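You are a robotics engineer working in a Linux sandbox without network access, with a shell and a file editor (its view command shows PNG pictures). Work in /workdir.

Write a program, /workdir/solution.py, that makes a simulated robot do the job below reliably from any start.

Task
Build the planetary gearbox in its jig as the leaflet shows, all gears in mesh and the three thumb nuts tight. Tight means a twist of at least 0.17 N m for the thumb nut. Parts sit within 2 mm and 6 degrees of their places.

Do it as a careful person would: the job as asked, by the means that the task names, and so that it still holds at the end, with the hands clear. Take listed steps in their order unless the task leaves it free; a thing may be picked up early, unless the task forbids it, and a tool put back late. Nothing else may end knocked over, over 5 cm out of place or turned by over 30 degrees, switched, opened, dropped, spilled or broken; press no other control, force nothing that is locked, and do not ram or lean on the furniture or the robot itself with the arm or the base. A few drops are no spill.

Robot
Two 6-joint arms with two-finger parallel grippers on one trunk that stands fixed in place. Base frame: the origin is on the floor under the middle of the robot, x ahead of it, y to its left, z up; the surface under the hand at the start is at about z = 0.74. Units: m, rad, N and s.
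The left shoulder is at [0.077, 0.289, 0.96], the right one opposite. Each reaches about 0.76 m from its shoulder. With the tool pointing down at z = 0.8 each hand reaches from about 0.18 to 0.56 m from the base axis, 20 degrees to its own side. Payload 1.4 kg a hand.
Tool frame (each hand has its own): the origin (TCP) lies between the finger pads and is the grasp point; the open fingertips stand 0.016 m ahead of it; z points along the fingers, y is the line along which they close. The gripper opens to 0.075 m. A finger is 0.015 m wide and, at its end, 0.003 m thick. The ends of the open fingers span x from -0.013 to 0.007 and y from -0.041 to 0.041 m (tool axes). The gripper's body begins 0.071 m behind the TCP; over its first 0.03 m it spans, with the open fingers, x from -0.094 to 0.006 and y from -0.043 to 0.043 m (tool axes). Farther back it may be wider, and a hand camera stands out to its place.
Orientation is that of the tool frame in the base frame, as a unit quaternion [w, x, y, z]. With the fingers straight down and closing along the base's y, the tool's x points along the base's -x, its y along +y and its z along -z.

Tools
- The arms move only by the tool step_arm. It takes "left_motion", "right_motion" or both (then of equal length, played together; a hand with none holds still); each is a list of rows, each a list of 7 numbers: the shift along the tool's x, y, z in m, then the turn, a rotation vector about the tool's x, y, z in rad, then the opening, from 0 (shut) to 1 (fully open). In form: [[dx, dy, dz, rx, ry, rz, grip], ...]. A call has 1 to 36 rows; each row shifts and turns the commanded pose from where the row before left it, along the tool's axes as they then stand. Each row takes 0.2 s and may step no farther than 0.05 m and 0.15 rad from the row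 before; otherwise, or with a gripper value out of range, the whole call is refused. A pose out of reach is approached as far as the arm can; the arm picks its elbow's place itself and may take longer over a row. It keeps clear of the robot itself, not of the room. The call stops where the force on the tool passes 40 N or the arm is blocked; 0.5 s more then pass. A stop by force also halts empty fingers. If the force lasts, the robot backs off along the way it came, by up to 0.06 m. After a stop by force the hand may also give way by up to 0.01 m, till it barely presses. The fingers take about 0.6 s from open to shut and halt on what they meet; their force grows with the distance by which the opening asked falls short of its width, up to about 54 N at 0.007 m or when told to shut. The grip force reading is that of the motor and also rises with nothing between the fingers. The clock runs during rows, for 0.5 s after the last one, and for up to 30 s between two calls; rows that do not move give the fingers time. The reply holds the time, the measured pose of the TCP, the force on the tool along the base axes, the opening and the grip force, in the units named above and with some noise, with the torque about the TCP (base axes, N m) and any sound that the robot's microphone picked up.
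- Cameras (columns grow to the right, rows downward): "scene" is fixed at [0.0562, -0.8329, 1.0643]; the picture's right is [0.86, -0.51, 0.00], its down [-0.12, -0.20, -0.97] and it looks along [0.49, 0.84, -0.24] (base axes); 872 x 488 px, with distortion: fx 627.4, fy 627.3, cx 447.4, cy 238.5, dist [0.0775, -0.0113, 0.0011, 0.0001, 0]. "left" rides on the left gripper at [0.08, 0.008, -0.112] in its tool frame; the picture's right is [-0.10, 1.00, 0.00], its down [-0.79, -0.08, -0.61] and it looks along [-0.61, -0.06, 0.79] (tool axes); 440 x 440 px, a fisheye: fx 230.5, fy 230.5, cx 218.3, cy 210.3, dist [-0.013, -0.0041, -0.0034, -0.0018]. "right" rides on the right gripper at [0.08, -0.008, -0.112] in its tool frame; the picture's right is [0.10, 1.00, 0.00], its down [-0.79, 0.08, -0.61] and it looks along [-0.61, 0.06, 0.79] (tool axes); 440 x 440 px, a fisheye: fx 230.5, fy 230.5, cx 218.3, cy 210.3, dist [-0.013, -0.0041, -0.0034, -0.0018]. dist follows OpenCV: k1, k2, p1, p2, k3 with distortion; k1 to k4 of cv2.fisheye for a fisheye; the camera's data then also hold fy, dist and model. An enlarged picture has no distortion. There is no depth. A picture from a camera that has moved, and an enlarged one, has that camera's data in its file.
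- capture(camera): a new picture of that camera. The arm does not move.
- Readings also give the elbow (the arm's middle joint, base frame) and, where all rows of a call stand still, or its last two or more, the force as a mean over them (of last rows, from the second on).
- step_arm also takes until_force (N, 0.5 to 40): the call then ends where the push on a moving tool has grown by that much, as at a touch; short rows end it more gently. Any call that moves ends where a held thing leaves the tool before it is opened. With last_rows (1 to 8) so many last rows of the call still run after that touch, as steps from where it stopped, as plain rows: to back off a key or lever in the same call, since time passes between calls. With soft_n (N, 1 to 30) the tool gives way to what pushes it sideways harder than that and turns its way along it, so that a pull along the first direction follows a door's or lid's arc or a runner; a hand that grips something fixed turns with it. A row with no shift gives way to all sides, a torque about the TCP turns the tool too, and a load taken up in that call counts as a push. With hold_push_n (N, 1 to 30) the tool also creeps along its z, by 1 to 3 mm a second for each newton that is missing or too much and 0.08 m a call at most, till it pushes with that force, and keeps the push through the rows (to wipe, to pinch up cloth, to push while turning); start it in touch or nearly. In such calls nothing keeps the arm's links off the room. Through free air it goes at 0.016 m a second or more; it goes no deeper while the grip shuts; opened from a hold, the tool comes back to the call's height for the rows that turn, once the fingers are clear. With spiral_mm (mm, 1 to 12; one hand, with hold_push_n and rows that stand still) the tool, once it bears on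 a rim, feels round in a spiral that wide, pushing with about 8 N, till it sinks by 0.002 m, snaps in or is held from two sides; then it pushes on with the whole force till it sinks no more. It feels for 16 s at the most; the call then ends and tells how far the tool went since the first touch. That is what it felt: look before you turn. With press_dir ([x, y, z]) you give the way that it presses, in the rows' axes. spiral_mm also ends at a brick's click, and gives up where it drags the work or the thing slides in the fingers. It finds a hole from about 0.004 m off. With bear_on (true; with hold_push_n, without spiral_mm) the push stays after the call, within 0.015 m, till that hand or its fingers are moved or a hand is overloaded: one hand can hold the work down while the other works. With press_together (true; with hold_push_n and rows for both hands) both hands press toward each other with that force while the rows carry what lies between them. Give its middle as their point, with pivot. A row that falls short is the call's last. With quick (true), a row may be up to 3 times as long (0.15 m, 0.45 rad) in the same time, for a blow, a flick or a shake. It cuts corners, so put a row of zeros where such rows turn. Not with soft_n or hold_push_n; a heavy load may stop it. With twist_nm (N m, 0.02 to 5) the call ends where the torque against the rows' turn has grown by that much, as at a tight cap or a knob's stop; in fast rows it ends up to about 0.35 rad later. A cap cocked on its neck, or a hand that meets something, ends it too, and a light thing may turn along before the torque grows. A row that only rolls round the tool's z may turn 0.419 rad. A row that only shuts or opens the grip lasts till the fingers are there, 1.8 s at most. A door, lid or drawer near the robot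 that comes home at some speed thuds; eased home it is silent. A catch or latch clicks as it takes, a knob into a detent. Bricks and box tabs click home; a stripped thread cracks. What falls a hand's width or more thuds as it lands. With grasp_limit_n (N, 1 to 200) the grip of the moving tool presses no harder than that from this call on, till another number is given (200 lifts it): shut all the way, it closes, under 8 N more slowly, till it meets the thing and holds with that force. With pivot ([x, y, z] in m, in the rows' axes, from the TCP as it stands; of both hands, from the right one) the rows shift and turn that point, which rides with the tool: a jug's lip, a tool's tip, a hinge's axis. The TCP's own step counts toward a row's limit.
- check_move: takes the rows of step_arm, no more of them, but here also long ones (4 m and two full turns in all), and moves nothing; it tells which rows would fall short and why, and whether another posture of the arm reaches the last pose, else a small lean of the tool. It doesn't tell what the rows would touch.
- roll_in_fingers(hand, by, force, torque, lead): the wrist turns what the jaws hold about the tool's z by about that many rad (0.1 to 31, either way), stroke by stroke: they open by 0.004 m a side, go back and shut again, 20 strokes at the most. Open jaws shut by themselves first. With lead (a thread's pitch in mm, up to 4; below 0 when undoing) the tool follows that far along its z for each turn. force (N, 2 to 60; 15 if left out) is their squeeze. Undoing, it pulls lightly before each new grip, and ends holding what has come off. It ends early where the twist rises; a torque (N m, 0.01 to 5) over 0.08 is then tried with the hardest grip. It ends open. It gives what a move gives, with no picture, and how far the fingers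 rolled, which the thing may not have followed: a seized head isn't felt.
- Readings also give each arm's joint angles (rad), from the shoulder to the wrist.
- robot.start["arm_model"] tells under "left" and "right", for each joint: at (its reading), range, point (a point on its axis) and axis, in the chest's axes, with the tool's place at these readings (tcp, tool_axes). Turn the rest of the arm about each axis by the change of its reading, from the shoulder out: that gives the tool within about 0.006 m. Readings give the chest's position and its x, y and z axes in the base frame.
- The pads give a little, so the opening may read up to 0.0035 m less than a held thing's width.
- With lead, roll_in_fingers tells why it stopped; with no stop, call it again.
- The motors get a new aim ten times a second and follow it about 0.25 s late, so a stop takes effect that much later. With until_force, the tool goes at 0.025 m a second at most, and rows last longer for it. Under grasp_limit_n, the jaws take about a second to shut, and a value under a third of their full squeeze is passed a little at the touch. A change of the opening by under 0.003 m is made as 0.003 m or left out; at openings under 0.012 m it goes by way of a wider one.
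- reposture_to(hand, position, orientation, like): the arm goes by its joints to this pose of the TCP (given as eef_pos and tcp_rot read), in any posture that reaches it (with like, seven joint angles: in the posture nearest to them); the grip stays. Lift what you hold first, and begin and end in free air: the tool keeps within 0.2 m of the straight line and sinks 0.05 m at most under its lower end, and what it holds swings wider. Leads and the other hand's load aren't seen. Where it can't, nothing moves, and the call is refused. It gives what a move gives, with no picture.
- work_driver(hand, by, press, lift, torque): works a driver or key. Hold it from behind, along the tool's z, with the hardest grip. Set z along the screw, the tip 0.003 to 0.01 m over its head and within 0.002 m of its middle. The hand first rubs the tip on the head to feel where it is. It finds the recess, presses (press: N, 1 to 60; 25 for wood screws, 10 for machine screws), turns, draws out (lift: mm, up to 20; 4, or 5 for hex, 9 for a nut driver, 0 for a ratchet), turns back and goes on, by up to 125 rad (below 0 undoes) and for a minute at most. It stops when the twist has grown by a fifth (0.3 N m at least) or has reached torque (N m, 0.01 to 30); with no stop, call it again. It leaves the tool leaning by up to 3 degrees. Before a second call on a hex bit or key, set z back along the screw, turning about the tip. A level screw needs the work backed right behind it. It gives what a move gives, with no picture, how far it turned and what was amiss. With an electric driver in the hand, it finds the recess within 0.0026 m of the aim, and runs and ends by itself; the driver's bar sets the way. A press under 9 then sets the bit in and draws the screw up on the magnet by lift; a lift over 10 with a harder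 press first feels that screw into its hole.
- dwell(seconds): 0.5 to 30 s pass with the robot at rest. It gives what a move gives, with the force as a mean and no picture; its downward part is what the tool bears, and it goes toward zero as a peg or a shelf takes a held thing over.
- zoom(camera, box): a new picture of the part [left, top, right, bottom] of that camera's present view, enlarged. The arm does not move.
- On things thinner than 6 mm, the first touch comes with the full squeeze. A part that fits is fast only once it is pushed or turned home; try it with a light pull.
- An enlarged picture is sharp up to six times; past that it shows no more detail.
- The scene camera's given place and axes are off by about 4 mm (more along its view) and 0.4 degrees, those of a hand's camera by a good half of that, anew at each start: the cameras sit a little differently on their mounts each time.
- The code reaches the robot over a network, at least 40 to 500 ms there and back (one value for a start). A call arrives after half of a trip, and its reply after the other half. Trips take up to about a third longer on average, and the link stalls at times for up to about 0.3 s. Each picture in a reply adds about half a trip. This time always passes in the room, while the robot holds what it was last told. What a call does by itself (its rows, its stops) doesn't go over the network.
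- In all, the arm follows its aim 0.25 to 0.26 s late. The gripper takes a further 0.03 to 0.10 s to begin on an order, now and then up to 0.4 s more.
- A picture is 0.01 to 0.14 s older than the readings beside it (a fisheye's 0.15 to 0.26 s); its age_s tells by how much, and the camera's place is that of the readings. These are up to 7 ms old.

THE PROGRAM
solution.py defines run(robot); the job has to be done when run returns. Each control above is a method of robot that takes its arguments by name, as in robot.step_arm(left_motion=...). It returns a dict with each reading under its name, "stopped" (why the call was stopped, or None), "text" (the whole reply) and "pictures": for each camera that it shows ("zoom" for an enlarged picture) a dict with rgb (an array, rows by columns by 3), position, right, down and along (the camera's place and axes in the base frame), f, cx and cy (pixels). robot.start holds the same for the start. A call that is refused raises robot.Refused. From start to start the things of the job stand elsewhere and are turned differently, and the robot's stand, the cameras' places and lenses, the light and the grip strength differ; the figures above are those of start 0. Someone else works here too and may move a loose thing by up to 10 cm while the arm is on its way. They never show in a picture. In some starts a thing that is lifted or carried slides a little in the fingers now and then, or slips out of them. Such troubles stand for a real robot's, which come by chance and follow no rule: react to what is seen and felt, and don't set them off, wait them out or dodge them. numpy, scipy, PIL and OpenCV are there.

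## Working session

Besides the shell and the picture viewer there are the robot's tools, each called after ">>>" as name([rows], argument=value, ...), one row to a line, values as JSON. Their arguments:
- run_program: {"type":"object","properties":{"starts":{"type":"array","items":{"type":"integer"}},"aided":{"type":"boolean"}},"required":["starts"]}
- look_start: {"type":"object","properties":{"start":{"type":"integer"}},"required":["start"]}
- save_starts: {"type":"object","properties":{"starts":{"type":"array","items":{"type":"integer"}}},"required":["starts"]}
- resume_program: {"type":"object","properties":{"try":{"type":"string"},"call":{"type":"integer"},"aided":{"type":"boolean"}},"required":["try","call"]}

Start 0 reads:
time: 0.0
left_eef_pos: [0.3169, 0.1036, 0.9778]
left_tcp_rot: [-0.001, 0.003, 1.0, -0.003]
left_wrist_force: [-0.8, 0.5, 0.6]
left_ft_torque: [0.01, 0.0, 0.03]
left_width: 0.075
left_gripper_force: 0.0
left_joint angles: [0.576, 0.335, 0.0, 1.442, 1.363, 1.566, 0.571]
left_elbow: [0.1501, 0.242, 1.209]
right_eef_pos: [0.3016, -0.1441, 0.9777]
right_tcp_rot: [0.002, -0.001, 1.0, 0.003]
right_wrist_force: [-0.2, 0.0, 0.3]
right_ft_torque: [-0.01, 0.01, -0.02]
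right_width: 0.075
right_gripper_force: 0.0
right_joint angles: [0.497, 0.197, 0.0, 1.618, 1.321, 1.566, 0.496]
right_elbow: [0.1229, -0.266, 1.2189]
chest position: [0.0001, 0.0001, 0.9599]
chest axes: [[1.0, -0.0002, 0.0], [0.0002, 1.0, 0.0], [0.0, 0.0, 1.0]]
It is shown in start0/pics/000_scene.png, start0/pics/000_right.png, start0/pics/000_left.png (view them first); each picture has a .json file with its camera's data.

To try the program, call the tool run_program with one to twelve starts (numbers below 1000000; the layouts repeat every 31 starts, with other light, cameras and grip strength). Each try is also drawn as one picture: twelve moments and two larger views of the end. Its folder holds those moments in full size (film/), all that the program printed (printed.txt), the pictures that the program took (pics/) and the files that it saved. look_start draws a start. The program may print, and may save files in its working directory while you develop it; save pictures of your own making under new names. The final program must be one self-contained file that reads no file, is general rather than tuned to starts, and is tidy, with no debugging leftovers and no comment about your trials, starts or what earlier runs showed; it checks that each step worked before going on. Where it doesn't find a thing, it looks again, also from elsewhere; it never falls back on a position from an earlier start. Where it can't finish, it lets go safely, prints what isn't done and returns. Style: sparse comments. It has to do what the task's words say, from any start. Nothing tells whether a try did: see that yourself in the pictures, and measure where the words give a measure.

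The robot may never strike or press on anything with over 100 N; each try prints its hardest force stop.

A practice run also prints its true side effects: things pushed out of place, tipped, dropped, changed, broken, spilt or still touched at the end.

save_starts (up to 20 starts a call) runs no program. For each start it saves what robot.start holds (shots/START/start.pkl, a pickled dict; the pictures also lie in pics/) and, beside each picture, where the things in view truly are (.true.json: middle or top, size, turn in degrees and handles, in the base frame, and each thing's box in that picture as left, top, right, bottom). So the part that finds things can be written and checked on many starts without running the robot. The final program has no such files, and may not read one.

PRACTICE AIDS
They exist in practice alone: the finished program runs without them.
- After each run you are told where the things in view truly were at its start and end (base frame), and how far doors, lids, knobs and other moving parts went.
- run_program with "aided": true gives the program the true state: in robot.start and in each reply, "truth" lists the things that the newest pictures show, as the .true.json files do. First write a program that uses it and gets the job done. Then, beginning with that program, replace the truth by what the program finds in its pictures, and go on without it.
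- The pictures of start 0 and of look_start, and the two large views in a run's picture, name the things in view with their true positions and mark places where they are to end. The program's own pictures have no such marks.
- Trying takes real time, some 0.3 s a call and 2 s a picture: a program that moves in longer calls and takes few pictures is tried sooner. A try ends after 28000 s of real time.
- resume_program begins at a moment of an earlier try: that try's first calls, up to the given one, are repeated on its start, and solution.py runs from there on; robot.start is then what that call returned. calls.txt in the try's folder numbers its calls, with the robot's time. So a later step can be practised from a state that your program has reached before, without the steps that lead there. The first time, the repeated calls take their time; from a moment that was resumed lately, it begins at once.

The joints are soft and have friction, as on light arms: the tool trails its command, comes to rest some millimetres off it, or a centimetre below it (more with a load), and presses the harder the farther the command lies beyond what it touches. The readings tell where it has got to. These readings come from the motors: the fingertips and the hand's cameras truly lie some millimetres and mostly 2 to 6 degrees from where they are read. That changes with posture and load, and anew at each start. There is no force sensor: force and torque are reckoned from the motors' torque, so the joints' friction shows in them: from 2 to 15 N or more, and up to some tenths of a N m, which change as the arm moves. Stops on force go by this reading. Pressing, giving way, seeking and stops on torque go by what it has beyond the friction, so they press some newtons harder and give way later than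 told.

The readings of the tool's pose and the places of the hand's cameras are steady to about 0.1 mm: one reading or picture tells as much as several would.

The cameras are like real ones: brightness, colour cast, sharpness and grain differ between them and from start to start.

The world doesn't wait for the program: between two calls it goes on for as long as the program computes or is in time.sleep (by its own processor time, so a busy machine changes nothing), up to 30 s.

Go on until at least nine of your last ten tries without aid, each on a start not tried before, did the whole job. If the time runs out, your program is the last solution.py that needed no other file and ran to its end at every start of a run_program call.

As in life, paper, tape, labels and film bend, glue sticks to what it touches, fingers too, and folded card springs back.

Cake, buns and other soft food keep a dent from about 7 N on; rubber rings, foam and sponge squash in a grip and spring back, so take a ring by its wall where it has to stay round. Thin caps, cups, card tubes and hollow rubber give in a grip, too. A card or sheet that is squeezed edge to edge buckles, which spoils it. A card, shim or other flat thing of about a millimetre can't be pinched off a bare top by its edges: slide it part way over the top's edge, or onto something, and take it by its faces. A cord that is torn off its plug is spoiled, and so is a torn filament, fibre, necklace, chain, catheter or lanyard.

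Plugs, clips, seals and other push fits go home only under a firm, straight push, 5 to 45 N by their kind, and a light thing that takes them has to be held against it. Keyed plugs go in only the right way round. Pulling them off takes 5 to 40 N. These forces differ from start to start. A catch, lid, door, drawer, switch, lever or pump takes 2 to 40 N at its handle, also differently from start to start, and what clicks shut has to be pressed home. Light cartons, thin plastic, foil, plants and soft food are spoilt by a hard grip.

```bash
cd /workdir && ls -laR . | head -60 && cat start0/pics/*.json
```

```text
.:
total 16
drwxr-xr-x  4 agent agent 4096 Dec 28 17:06 .
drwxr-xr-x 22 root  root  4096 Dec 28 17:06 ..
drwxr-xr-x  2 agent agent 4096 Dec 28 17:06 pics
drwxr-xr-x  3 agent agent 4096 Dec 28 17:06 start0

./pics:
total 8
drwxr-xr-x 2 agent agent 4096 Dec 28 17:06 .
drwxr-xr-x 4 agent agent 4096 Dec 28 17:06 ..

./start0:
total 12
drwxr-xr-x 3 agent agent 4096 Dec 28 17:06 .
drwxr-xr-x 4 agent agent 4096 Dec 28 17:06 ..
drwxr-xr-x 2 agent agent 4096 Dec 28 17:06 pics

./start0/pics:
total 1196
drwxr-xr-x 2 agent agent   4096 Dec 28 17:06 .
drwxr-xr-x 3 agent agent   4096 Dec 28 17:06 ..
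-rw-r--r-- 1 agent agent    277 Jan  1  1970 000_left.json
-rw-r--r-- 1 agent agent 305689 Jan  1  1970 000_left.png
-rw-r--r-- 1 agent agent    276 Jan  1  1970 000_right.json
-rw-r--r-- 1 agent agent 287238 Jan  1  1970 000_right.png
-rw-r--r-- 1 agent agent    276 Jan  1  1970 000_scene.json
-rw-r--r-- 1 agent agent 604037 Jan  1  1970 000_scene.png
{"position": [0.2387, 0.1124, 1.0898], "right": [0.1046, 0.9945, -0.0062], "down": [0.7877, -0.0791, 0.611], "along": [0.6071, -0.0689, -0.7917], "f": 230.5, "cx": 218.3, "cy": 210.3, "fy": 230.5, "dist": [-0.013, -0.0041, -0.0034, -0.0018], "model": "fisheye", "age_s": 0.212}{"position": [0.2228, -0.1527, 1.0884], "right": [-0.0979, 0.9952, 0.0071], "down": [0.7856, 0.073, 0.6145], "along": [0.6109, 0.0657, -0.7889], "f": 230.5, "cx": 218.3, "cy": 210.3, "fy": 230.5, "dist": [-0.013, -0.0041, -0.0034, -0.0018], "model": "fisheye", "age_s": 0.246}{"position": [0.0562, -0.8329, 1.0643], "right": [0.8605, -0.5094, 0.0], "down": [-0.1204, -0.2033, -0.9717], "along": [0.495, 0.8362, -0.2363], "f": 627.4, "cx": 447.4, "cy": 238.5, "fy": 627.3, "dist": [0.0775, -0.0113, 0.0011, 0.0001, 0], "model": "radial", "age_s": 0.094}
```

View /workdir/start0/pics/000_scene.png

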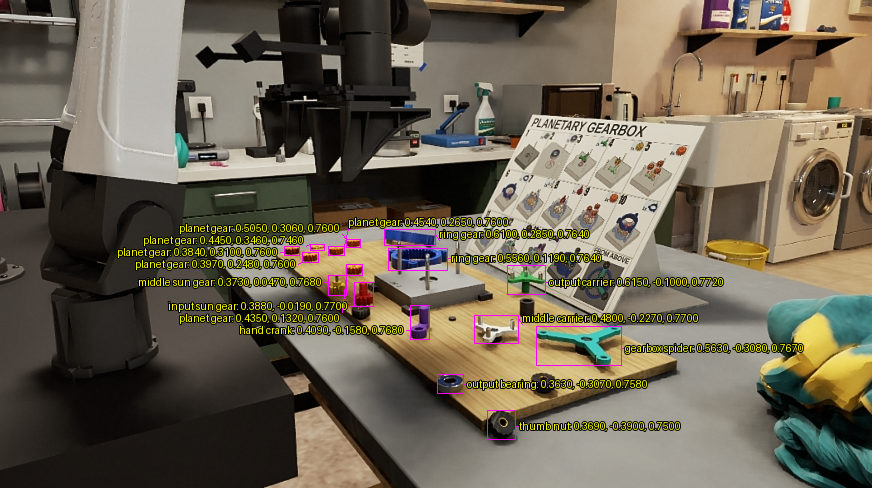

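View /workdir/start0/pics/000_right.png

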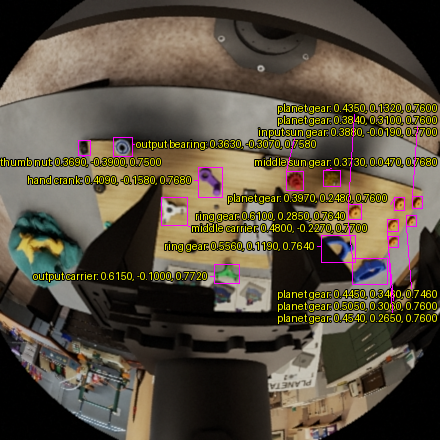

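View /workdir/start0/pics/000_left.png

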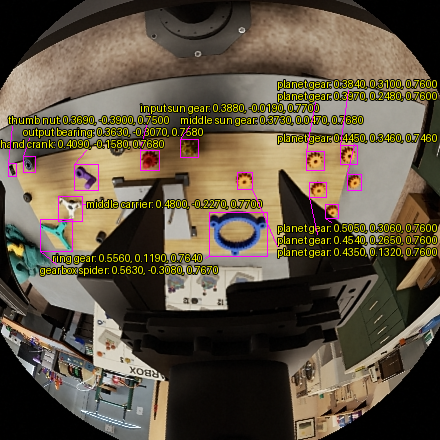

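>>> save_starts(starts=[0,1,2,3,4,5,6,7,8,9,10,11,12,13,14,15,16,17,18,19])

```text
shots/0: start.pkl, pics/000_scene.true.json, pics/000_right.true.json, pics/000_left.true.json
shots/1: start.pkl, pics/000_scene.true.json, pics/000_right.true.json, pics/000_left.true.json
shots/2: start.pkl, pics/000_scene.true.json, pics/000_right.true.json, pics/000_left.true.json
shots/3: start.pkl, pics/000_scene.true.json, pics/000_right.true.json, pics/000_left.true.json
shots/4: start.pkl, pics/000_scene.true.json, pics/000_right.true.json, pics/000_left.true.json
shots/5: start.pkl, pics/000_scene.true.json, pics/000_right.true.json, pics/000_left.true.json
shots/6: start.pkl, pics/000_scene.true.json, pics/000_right.true.json, pics/000_left.true.json
shots/7: start.pkl, pics/000_scene.true.json, pics/000_right.true.json, pics/000_left.true.json
shots/8: start.pkl, pics/000_scene.true.json, pics/000_right.true.json, pics/000_left.true.json
shots/9: start.pkl, pics/000_scene.true.json, pics/000_right.true.json, pics/000_left.true.json
shots/10: start.pkl, pics/000_scene.true.json, pics/000_right.true.json, pics/000_left.true.json
shots/11: start.pkl, pics/000_scene.true.json, pics/000_right.true.json, pics/000_left.true.json
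shots/12: start.pkl, pics/000_scene.true.json, pics/000_right.true.json, pics/000_left.true.json
shots/13: start.pkl, pics/000_scene.true.json, pics/000_right.true.json, pics/000_left.true.json
shots/14: start.pkl, pics/000_scene.true.json, pics/000_right.true.json, pics/000_left.true.json
shots/15: start.pkl, pics/000_scene.true.json, pics/000_right.true.json, pics/000_left.true.json
shots/16: start.pkl, pics/000_scene.true.json, pics/000_right.true.json, pics/000_left.true.json
shots/17: start.pkl, pics/000_scene.true.json, pics/000_right.true.json, pics/000_left.true.json
shots/18: start.pkl, pics/000_scene.true.json, pics/000_right.true.json, pics/000_left.true.json
shots/19: start.pkl, pics/000_scene.true.json, pics/000_right.true.json, pics/000_left.true.json
```

>>> look_start(start=1)

```text
time: 0.0
left_eef_pos: [0.2947, 0.1565, 1.024]
left_tcp_rot: [0.0, 0.003, 1.0, -0.004]
left_wrist_force: [-1.5, -0.4, 0.0]
left_ft_torque: [0.0, -0.01, 0.0]
left_width: 0.075
left_gripper_force: 0.1
left_joint angles: [0.473, 0.169, 0.0, 1.466, 1.504, 1.566, 0.469]
left_elbow: [0.118, 0.2699, 1.2199]
right_eef_pos: [0.3184, -0.1049, 0.9777]
right_tcp_rot: [0.003, -0.003, 1.0, -0.001]
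right_wrist_force: [-0.4, -0.4, -0.1]
right_ft_torque: [0.0, -0.01, -0.04]
right_width: 0.075
right_gripper_force: 0.1
right_joint angles: [0.576, 0.335, 0.0, 1.44, 1.361, 1.576, 0.571]
right_elbow: [0.1501, -0.2421, 1.209]
chest position: [-0.0002, 0.0, 0.96]
chest axes: [[1.0, -0.0002, 0.0], [0.0002, 1.0, 0.0], [0.0, 0.0, 1.0]]
pictures: runs/002_start1/pics/000_scene.png, runs/002_start1/pics/000_right.png, runs/002_start1/pics/000_left.png
```

```bash
cd /workdir && nproc && free -g && python3 -c "import sys, numpy, scipy, cv2, PIL; print(sys.version, numpy.__version__, scipy.__version__, cv2.__version__, PIL.__version__)"; pip list 2>/dev/null | head -50
```

```text
2
               total        used        free      shared  buff/cache   available
Mem:               3           0           3           0           0           3
Swap:              0           0           0
3.13.15 (main, Aug  5 2026, 12:25:43) [GCC 15.3.0] 2.3.5 1.16.1 4.12.0 12.3.0
```

View /workdir/runs/002_start1/pics/000_scene.png

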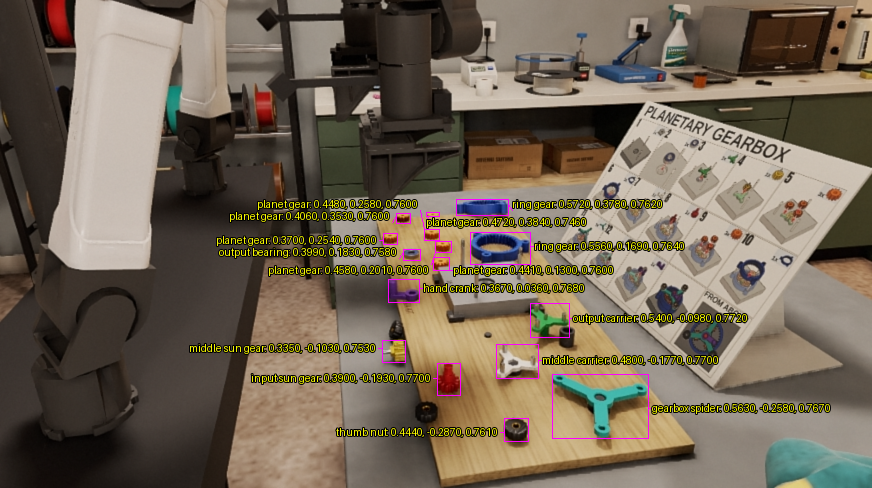

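```bash
cd /workdir && ls -R shots/0 runs; cat shots/0/pics/000_scene.true.json; echo; python3 -c "
import pickle
s=pickle.load(open('shots/0/start.pkl','rb'))
for k,v in s.items():
    if k=='pictures':
        for c,p in v.items(): print(c,{a:(b if a!='rgb' else b.shape) for a,b in p.items()})
    else: print(k,':',v)
"
```

```text
runs:
002_start1

runs/002_start1:
pics

runs/002_start1/pics:
000_left.json
000_left.png
000_right.json
000_right.png
000_scene.json
000_scene.png

shots/0:
pics
start.pkl

shots/0/pics:
000_left.json
000_left.png
000_left.true.json
000_right.json
000_right.png
000_right.true.json
000_scene.json
000_scene.png
000_scene.true.json
{"time_s": 0.0, "things": [{"name": "output bearing", "centre": [0.363, -0.307, 0.758], "size": [0.028, 0.028, 0.008], "yaw": -96.0, "tilt": 0, "foot_top_z": [0.754, 0.762], "box": [437, 374, 463, 393]}, {"name": "output carrier", "centre": [0.615, -0.1, 0.772], "size": [0.056, 0.049, 0.036], "yaw": 86.0, "tilt": 0, "foot_top_z": [0.754, 0.79], "box": [507, 265, 545, 294]}, {"name": "middle carrier", "centre": [0.48, -0.227, 0.77], "size": [0.056, 0.049, 0.016], "yaw": -110.0, "tilt": 0, "foot_top_z": [0.762, 0.778], "box": [474, 315, 518, 343]}, {"name": "middle sun gear", "centre": [0.373, 0.047, 0.768], "size": [0.027, 0.027, 0.028], "yaw": 140.0, "tilt": 0, "foot_top_z": [0.754, 0.782], "box": [328, 275, 346, 295]}, {"name": "input sun gear", "centre": [0.388, -0.019, 0.77], "size": [0.027, 0.027, 0.032], "yaw": 109.0, "tilt": 0, "foot_top_z": [0.754, 0.786], "box": [354, 282, 373, 306]}, {"name": "planet gear", "centre": [0.445, 0.346, 0.746], "size": [0.027, 0.027, 0.012], "yaw": -27.0, "tilt": 0, "foot_top_z": [0.74, 0.752], "box": [310, 244, 324, 250]}, {"name": "planet gear", "centre": [0.505, 0.306, 0.76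], "size": [0.027, 0.027, 0.012], "yaw": 88.0, "tilt": 0, "foot_top_z": [0.754, 0.766], "box": [346, 239, 360, 247]}, {"name": "planet gear", "centre": [0.397, 0.248, 0.76], "size": [0.027, 0.027, 0.012], "yaw": 176.0, "tilt": 0, "foot_top_z": [0.754, 0.766], "box": [302, 252, 318, 262]}, {"name": "planet gear", "centre": [0.384, 0.31, 0.76], "size": [0.027, 0.027, 0.012], "yaw": 31.0, "tilt": 0, "foot_top_z": [0.754, 0.766], "box": [284, 246, 299, 255]}, {"name": "planet gear", "centre": [0.454, 0.265, 0.76], "size": [0.027, 0.027, 0.012], "yaw": 156.0, "tilt": 0, "foot_top_z": [0.754, 0.766], "box": [328, 246, 344, 255]}, {"name": "planet gear", "centre": [0.435, 0.132, 0.76], "size": [0.027, 0.027, 0.012], "yaw": 73.0, "tilt": 0, "foot_top_z": [0.754, 0.766], "box": [346, 264, 362, 275]}, {"name": "ring gear", "centre": [0.61, 0.285, 0.764], "size": [0.106, 0.104, 0.019], "yaw": 135.0, "tilt": 15, "foot_top_z": [0.737, 0.791], "box": [384, 229, 435, 245]}, {"name": "ring gear", "centre": [0.556, 0.119, 0.764], "size": [0.106, 0.104, 0.019], "yaw": -94.0, "tilt": 0, "foot_top_z": [0.754, 0.773], "box": [388, 248, 447, 270]}, {"name": "gearbox spider", "centre": [0.563, -0.308, 0.767], "size": [0.106, 0.094, 0.006], "yaw": -82.0, "tilt": 0, "foot_top_z": [0.764, 0.77], "box": [536, 326, 621, 365]}, {"name": "hand crank", "centre": [0.409, -0.158, 0.768], "size": [0.046, 0.021, 0.029], "yaw": 48.0, "tilt": 0, "foot_top_z": [0.754, 0.783], "box": [410, 305, 429, 339]}, {"name": "thumb nut", "centre": [0.369, -0.39, 0.75], "size": [0.025, 0.025, 0.014], "yaw": 114.0, "tilt": 38, "foot_top_z": [0.735, 0.765], "box": [487, 410, 515, 439]}]}
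stopped : None
text : time: 0.0
left_eef_pos: [0.3169, 0.1036, 0.9778]
left_tcp_rot: [-0.001, 0.003, 1.0, -0.003]
left_wrist_force: [-0.8, 0.5, 0.6]
left_ft_torque: [0.01, 0.0, 0.03]
left_width: 0.075
left_gripper_force: 0.0
left_joint angles: [0.576, 0.335, 0.0, 1.442, 1.363, 1.566, 0.571]
left_elbow: [0.1501, 0.242, 1.209]
right_eef_pos: [0.3016, -0.1441, 0.9777]
right_tcp_rot: [0.002, -0.001, 1.0, 0.003]
right_wrist_force: [-0.2, 0.0, 0.3]
right_ft_torque: [-0.01, 0.01, -0.02]
right_width: 0.075
right_gripper_force: 0.0
right_joint angles: [0.497, 0.197, 0.0, 1.618, 1.321, 1.566, 0.496]
right_elbow: [0.1229, -0.266, 1.2189]
chest position: [0.0001, 0.0001, 0.9599]
chest axes: [[1.0, -0.0002, 0.0], [0.0002, 1.0, 0.0], [0.0, 0.0, 1.0]]
time : 0.0
left_eef_pos : [0.3169, 0.1036, 0.9778]
left_tcp_rot : [-0.001, 0.003, 1.0, -0.003]
left_wrist_force : [-0.8, 0.5, 0.6]
left_ft_torque : [0.01, 0.0, 0.03]
left_width : 0.075
left_gripper_force : 0.0
left_joint angles : [0.576, 0.335, 0.0, 1.442, 1.363, 1.566, 0.571]
left_elbow : [0.1501, 0.242, 1.209]
right_eef_pos : [0.3016, -0.1441, 0.9777]
right_tcp_rot : [0.002, -0.001, 1.0, 0.003]
right_wrist_force : [-0.2, 0.0, 0.3]
right_ft_torque : [-0.01, 0.01, -0.02]
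right_width : 0.075
right_gripper_force : 0.0
right_joint angles : [0.497, 0.197, 0.0, 1.618, 1.321, 1.566, 0.496]
right_elbow : [0.1229, -0.266, 1.2189]
chest position : [0.0001, 0.0001, 0.9599]
chest axes : [[1.0, -0.0002, 0.0], [0.0002, 1.0, 0.0], [0.0, 0.0, 1.0]]
scene {'position': array([ 0.0562, -0.8329,  1.0643]), 'right': array([ 0.8605, -0.5094,  0.    ]), 'down': array([-0.1204, -0.2033, -0.9717]), 'along': array([ 0.495 ,  0.8362, -0.2363]), 'f': 627.4, 'cx': 447.4, 'cy': 238.5, 'fy': 627.3, 'dist': array([ 0.0775, -0.0113,  0.0011,  0.0001,  0.    ]), 'model': 'radial', 'age_s': 0.094, 'rgb': (488, 872, 3)}
right {'position': array([ 0.2228, -0.1527,  1.0884]), 'right': array([-0.0979,  0.9952,  0.0071]), 'down': array([0.7856, 0.073 , 0.6145]), 'along': array([ 0.6109,  0.0657, -0.7889]), 'f': 230.5, 'cx': 218.3, 'cy': 210.3, 'fy': 230.5, 'dist': array([-0.013 , -0.0041, -0.0034, -0.0018]), 'model': 'fisheye', 'age_s': 0.246, 'rgb': (440, 440, 3)}
left {'position': array([0.2387, 0.1124, 1.0898]), 'right': array([ 0.1046,  0.9945, -0.0062]), 'down': array([ 0.7877, -0.0791,  0.611 ]), 'along': array([ 0.6071, -0.0689, -0.7917]), 'f': 230.5, 'cx': 218.3, 'cy': 210.3, 'fy': 230.5, 'dist': array([-0.013 , -0.0041, -0.0034, -0.0018]), 'model': 'fisheye', 'age_s': 0.212, 'rgb': (440, 440, 3)}
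arm_model : {'left': {'at': [0.57613, 0.3351, 0.0, 1.44112, 1.3631, 1.56556, 0.57037], 'range': [[-2.58309, 3.01942], [-1.53589, 2.05949], [0.0, 0.0], [0.03491, 3.05433], [-1.53589, 1.53589], [0.03491, 3.10669], [-2.05949, 2.05949]], 'point': [[0.06, 0.3, -0.0409], [0.0768, 0.2891, 0.0], [0.0768, 0.2891, 0.0], [0.1495, 0.2418, 0.2493], [0.3609, 0.1044, 0.2581], [0.3942, 0.0828, 0.1842], [0.3611, 0.1042, 0.1488]], 'axis': [[0.0, 0.0, -1.0], [0.5448, 0.8385, 0.0], [0.0, 0.0, 0.0], [0.5448, 0.8385, 0.0], [0.5448, 0.8385, 0.0], [0.8385, -0.5448, 0.0023], [0.0009, 0.0057, 1.0]], 'slides': [False, False, False, False, False, False, False], 'tcp': [0.3169, 0.1037, 0.0179], 'tool_axes': [[-1.0, 0.0059, 0.0009], [0.0059, 1.0, -0.0057], [-0.0009, -0.0057, -1.0]]}, 'right': {'at': [0.49724, 0.19635, 0.0, 1.61775, 1.32069, 1.56573, 0.49498], 'range': [[-2.58309, 3.01942], [-1.53589, 2.05949], [0.0, 0.0], [0.03491, 3.05433], [-1.53589, 1.53589], [0.03491, 3.10669], [-2.05949, 2.05949]], 'point': [[0.06, -0.3, -0.0409], [0.0776, -0.2904, 0.0], [0.0776, -0.2904, 0.0], [0.1228, -0.2659, 0.2589], [0.3445, -0.1456, 0.2581], [0.3797, -0.1265, 0.1844], [0.3451, -0.1451, 0.1488]], 'axis': [[0.0, 0.0, 1.0], [-0.477, 0.8789, 0.0], [0.0, 0.0, 0.0], [-0.477, 0.8789, 0.0], [-0.477, 0.8789, 0.0], [-0.8789, -0.477, -0.0068], [0.0035, 0.0078, -1.0]], 'slides': [False, False, False, False, False, False, False], 'tcp': [0.3016, -0.1441, 0.0177], 'tool_axes': [[-1.0, -0.0021, -0.0035], [-0.0022, 1.0, 0.0077], [0.0035, 0.0078, -1.0]]}}
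```

>>> save_starts(starts=[20,21,22,23,24,25,26,27,28,29,30,31,32,33,62,63,64])

```text
shots/20: start.pkl, pics/000_scene.true.json, pics/000_right.true.json, pics/000_left.true.json
shots/21: start.pkl, pics/000_scene.true.json, pics/000_right.true.json, pics/000_left.true.json
shots/22: start.pkl, pics/000_scene.true.json, pics/000_right.true.json, pics/000_left.true.json
shots/23: start.pkl, pics/000_scene.true.json, pics/000_right.true.json, pics/000_left.true.json
shots/24: start.pkl, pics/000_scene.true.json, pics/000_right.true.json, pics/000_left.true.json
shots/25: start.pkl, pics/000_scene.true.json, pics/000_right.true.json, pics/000_left.true.json
shots/26: start.pkl, pics/000_scene.true.json, pics/000_right.true.json, pics/000_left.true.json
shots/27: start.pkl, pics/000_scene.true.json, pics/000_right.true.json, pics/000_left.true.json
shots/28: start.pkl, pics/000_scene.true.json, pics/000_right.true.json, pics/000_left.true.json
shots/29: start.pkl, pics/000_scene.true.json, pics/000_right.true.json, pics/000_left.true.json
shots/30: start.pkl, pics/000_scene.true.json, pics/000_right.true.json, pics/000_left.true.json
shots/31: start.pkl, pics/000_scene.true.json, pics/000_right.true.json, pics/000_left.true.json
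shots/32: start.pkl, pics/000_scene.true.json, pics/000_right.true.json, pics/000_left.true.json
shots/33: start.pkl, pics/000_scene.true.json, pics/000_right.true.json, pics/000_left.true.json
shots/62: start.pkl, pics/000_scene.true.json, pics/000_right.true.json, pics/000_left.true.json
shots/63: start.pkl, pics/000_scene.true.json, pics/000_right.true.json, pics/000_left.true.json
shots/64: start.pkl, pics/000_scene.true.json, pics/000_right.true.json, pics/000_left.true.json
```

```bash
cd /workdir && cat > solution.py <<'E'
import numpy as np
def run(robot):
    for box in ([470,100,720,320],[520,110,620,190],[600,115,700,200],[490,160,600,240],[570,175,680,260],[470,210,580,290],[540,235,650,315],[360,220,500,320],[270,220,390,310],[400,290,640,440]):
        r=robot.zoom(camera="scene",box=box)
        p=r["pictures"]["zoom"]
        print({a:(b if a!='rgb' else b.shape) for a,b in p.items()})
    print(r["text"])
    print([k for k in dir(robot)])
E
```

```text
(no output)
```

>>> run_program(starts=[0])

```text
start 0: the program ran to its end; ended at 2 s after 10 calls; force stops 0; side effects: none; picture: runs/004_start0/film.png
truly, at the start (base frame, m): output bearing middle [0.363, -0.307, 0.758], turned -96.0 degrees; output carrier middle [0.615, -0.1, 0.772], turned 86.0 degrees; middle carrier middle [0.48, -0.227, 0.77], turned -110.0 degrees; middle sun gear middle [0.373, 0.047, 0.768], turned 140.0 degrees; input sun gear middle [0.388, -0.019, 0.77], turned 109.0 degrees; planet gear middle [0.445, 0.346, 0.746], turned -27.0 degrees; planet gear middle [0.505, 0.306, 0.76], turned 88.0 degrees; planet gear middle [0.397, 0.248, 0.76], turned 176.0 degrees; planet gear middle [0.384, 0.31, 0.76], turned 31.0 degrees; planet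 gear middle [0.454, 0.265, 0.76], turned 156.0 degrees; planet gear middle [0.435, 0.132, 0.76], turned 73.0 degrees; ring gear middle [0.61, 0.285, 0.764], turned 135.0 degrees; ring gear middle [0.556, 0.119, 0.764], turned -94.0 degrees; gearbox spider middle [0.563, -0.308, 0.767], turned -82.0 degrees; hand crank middle [0.409, -0.158, 0.768], turned 48.0 degrees; thumb nut middle [0.369, -0.39, 0.75], turned 114.0 degrees
truly, at the end (base frame, m): output bearing middle [0.363, -0.307, 0.758], turned -96.0 degrees; output carrier middle [0.615, -0.1, 0.772], turned 86.0 degrees; middle carrier middle [0.48, -0.227, 0.77], turned -110.0 degrees; middle sun gear middle [0.373, 0.047, 0.768], turned 140.0 degrees; input sun gear middle [0.388, -0.019, 0.77], turned 109.0 degrees; planet gear middle [0.445, 0.346, 0.746], turned -27.0 degrees; planet gear middle [0.505, 0.306, 0.76], turned 88.0 degrees; planet gear middle [0.397, 0.248, 0.76], turned 176.0 degrees; planet gear middle [0.384, 0.31, 0.76], turned 31.0 degrees; planet gear middle [0.454, 0.265, 0.76], turned 156.0 degrees; planet gear middle [0.435, 0.132, 0.76], turned 73.0 degrees; ring gear middle [0.61, 0.285, 0.764], turned 135.0 degrees; ring gear middle [0.556, 0.119, 0.764], turned -94.0 degrees; gearbox spider middle [0.563, -0.308, 0.767], turned -82.0 degrees; hand crank middle [0.409, -0.158, 0.768], turned 48.0 degrees; thumb nut middle [0.369, -0.39, 0.75], turned 114.0 degrees
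   ]), 'down': array([-0.1204, -0.2033, -0.9717]), 'along': array([ 0.495 ,  0.8362, -0.2363]), 'f': 3614.6, 'cx': -719.6, 'cy': 707.0, 'age_s': 0.083, 'rgb': (487, 872, 3)}
{'position': array([ 0.0562, -0.8329,  1.0643]), 'right': array([ 0.8605, -0.5094,  0.    ]), 'down': array([-0.1204, -0.2033, -0.9717]), 'along': array([ 0.495 ,  0.8362, -0.2363]), 'f': 3825.7, 'cx': -157.0, 'cy': 478.2, 'age_s': 0.057, 'rgb': (487, 872, 3)}
{'position': array([ 0.0562, -0.8329,  1.0643]), 'right': array([ 0.8605, -0.5094,  0.    ]), 'down': array([-0.1204, -0.2033, -0.9717]), 'along': array([ 0.495 ,  0.8362, -0.2363]), 'f': 3611.1, 'cx': -578.0, 'cy': 364.2, 'age_s': 0.088, 'rgb': (487, 872, 3)}
{'position': array([ 0.0562, -0.8329,  1.0643]), 'right': array([ 0.8605, -0.5094,  0.    ]), 'down': array([-0.1204, -0.2033, -0.9717]), 'along': array([ 0.495 ,  0.8362, -0.2363]), 'f': 3825.7, 'cx': -35.9, 'cy': 173.7, 'age_s': 0.088, 'rgb': (487, 872, 3)}
{'position': array([ 0.0562, -0.8329,  1.0643]), 'right': array([ 0.8605, -0.5094,  0.    ]), 'down': array([-0.1204, -0.2033, -0.9717]), 'along': array([ 0.495 ,  0.8362, -0.2363]), 'f': 3833.6, 'cx': -460.1, 'cy': 21.4, 'age_s': 0.099, 'rgb': (487, 872, 3)}
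{'position': array([ 0.0562, -0.8329,  1.0643]), 'right': array([ 0.8605, -0.5094,  0.    ]), 'down': array([-0.1204, -0.2033, -0.9717]), 'along': array([ 0.495 ,  0.8362, -0.2363]), 'f': 3060.6, 'cx': 520.6, 'cy': 90.1, 'age_s': 0.044, 'rgb': (487, 872, 3)}
{'position': array([ 0.0562, -0.8329,  1.0643]), 'right': array([ 0.8605, -0.5094,  0.    ]), 'down': array([-0.1204, -0.2033, -0.9717]), 'along': array([ 0.495 ,  0.8362, -0.2363]), 'f': 3400.6, 'cx': 1069.2, 'cy': 100.2, 'age_s': 0.044, 'rgb': (487, 872, 3)}
{'position': array([ 0.0562, -0.8329,  1.0643]), 'right': array([ 0.8605, -0.5094,  0.    ]), 'down': array([-0.1204, -0.2033, -0.9717]), 'along': array([ 0.495 ,  0.8362, -0.2363]), 'f': 2056.1, 'cx': 200.3, 'cy': -167.3, 'age_s': 0.055, 'rgb': (487, 872, 3)}
3.28 times; it has an f, cx and cy of its own
['Refused', '__class__', '__delattr__', '__dict__', '__dir__', '__doc__', '__eq__', '__firstlineno__', '__format__', '__ge__', '__getattr__', '__getattribute__', '__getstate__', '__gt__', '__hash__', '__init__', '__init_subclass__', '__le__', '__lt__', '__module__', '__ne__', '__new__', '__reduce__', '__reduce_ex__', '__repr__', '__setattr__', '__sizeof__', '__static_attributes__', '__str__', '__subclasshook__', '__weakref__', '_answer', '_n', 'start']
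```

```bash
cd /workdir && ls -R runs/004_start0; cat runs/004_start0/calls.txt; head -c 600 runs/004_start0/printed.txt
```

```text
runs/004_start0:
calls.txt
film
film.png
pics
printed.txt
solution.py

runs/004_start0/film:
00_0s.png
01_0s.png
02_0s.png
03_0s.png
04_0s.png
05_0s.png
06_2s.png
07_2s.png
08_2s.png
09_2s.png
10_2s.png
11_2s.png

runs/004_start0/pics:
000_left.json
000_left.png
000_right.json
000_right.png
000_scene.json
000_scene.png
001_zoom.json
001_zoom.png
002_zoom.json
002_zoom.png
003_zoom.json
003_zoom.png
004_zoom.json
004_zoom.png
005_zoom.json
005_zoom.png
006_zoom.json
006_zoom.png
007_zoom.json
007_zoom.png
008_zoom.json
008_zoom.png
009_zoom.json
009_zoom.png
010_zoom.json
010_zoom.png
1 0.1 s zoom
2 0.3 s zoom
3 0.5 s zoom
4 0.8 s zoom
5 1.0 s zoom
6 1.2 s zoom
7 1.4 s zoom
8 1.6 s zoom
9 1.8 s zoom
10 2.0 s zoom
{'position': array([ 0.0562, -0.8329,  1.0643]), 'right': array([ 0.8605, -0.5094,  0.    ]), 'down': array([-0.1204, -0.2033, -0.9717]), 'along': array([ 0.495 ,  0.8362, -0.2363]), 'f': 1393.3, 'cx': 112.4, 'cy': 306.5, 'age_s': 0.061, 'rgb': (487, 872, 3)}
{'position': array([ 0.0562, -0.8329,  1.0643]), 'right': array([ 0.8605, -0.5094,  0.    ]), 'down': array([-0.1204, -0.2033, -0.9717]), 'along': array([ 0.495 ,  0.8362, -0.2363]), 'f': 3829.7, 'cx': -308.3, 'cy': 781.6, 'age_s': 0.062, 'rgb': (487, 872, 3)}
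{'position': array([ 0.0562, -0.8329,  1.0643]), 'right': array([ 0.8605, -0.50
```

View /workdir/runs/004_start0/film.png

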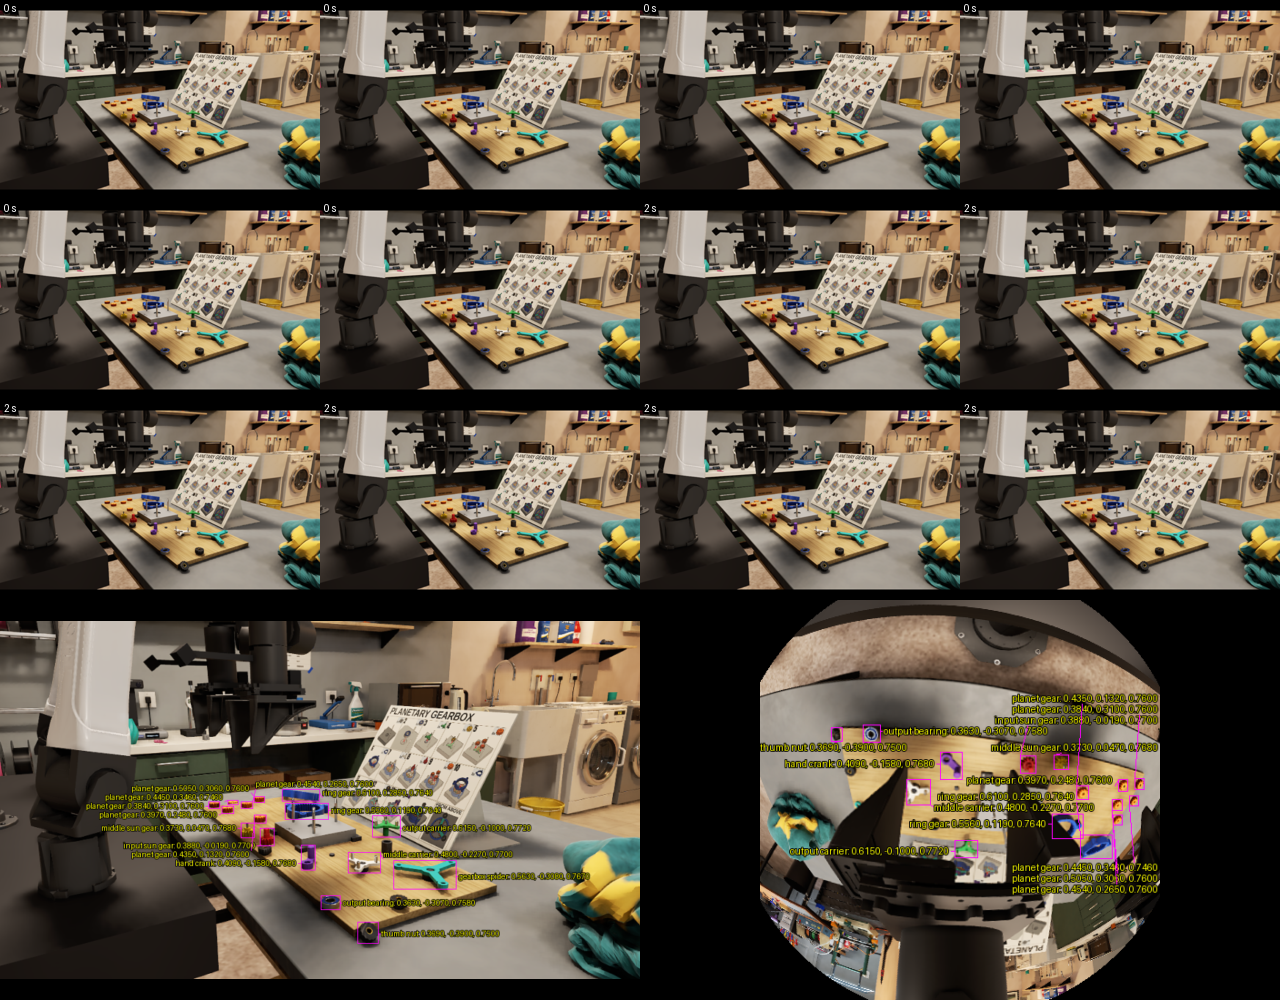

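```bash
cd /workdir && mkdir -p dev && cat > dev/mont.py <<'E'
import sys, cv2, numpy as np
def mont(files, out, cols=2, scale=1.0, label=True):
    ims=[]
    for f in files:
        im=cv2.imread(f) if isinstance(f,str) else f
        if scale!=1: im=cv2.resize(im,None,fx=scale,fy=scale,interpolation=cv2.INTER_AREA if scale<1 else cv2.INTER_CUBIC)
        if label and isinstance(f,str):
            im=im.copy(); t='/'.join(f.split('/')[-3:]).replace('pics/','')
            cv2.putText(im,t,(3,14),cv2.FONT_HERSHEY_SIMPLEX,0.45,(0,0,0),3); cv2.putText(im,t,(3,14),cv2.FONT_HERSHEY_SIMPLEX,0.45,(0,255,255),1)
        ims.append(im)
    h=max(i.shape[0] for i in ims); w=max(i.shape[1] for i in ims)
    rows=(len(ims)+cols-1)//cols
    M=np.zeros((rows*h,cols*w,3),np.uint8)
    for k,i in enumerate(ims):
        M[k//cols*h:k//cols*h+i.shape[0],k%cols*w:k%cols*w+i.shape[1]]=i
    cv2.imwrite(out,M)
if __name__=='__main__':
    mont(sys.argv[4:],sys.argv[1],int(sys.argv[2]),float(sys.argv[3]))
E
P=runs/004_start0/pics; python3 dev/mont.py dev/a.png 2 1 $P/00[2-7]_zoom.png; python3 dev/mont.py dev/b.png 2 1 $P/001_zoom.png $P/00[89]_zoom.png $P/010_zoom.png
```

```text
(no output)
```

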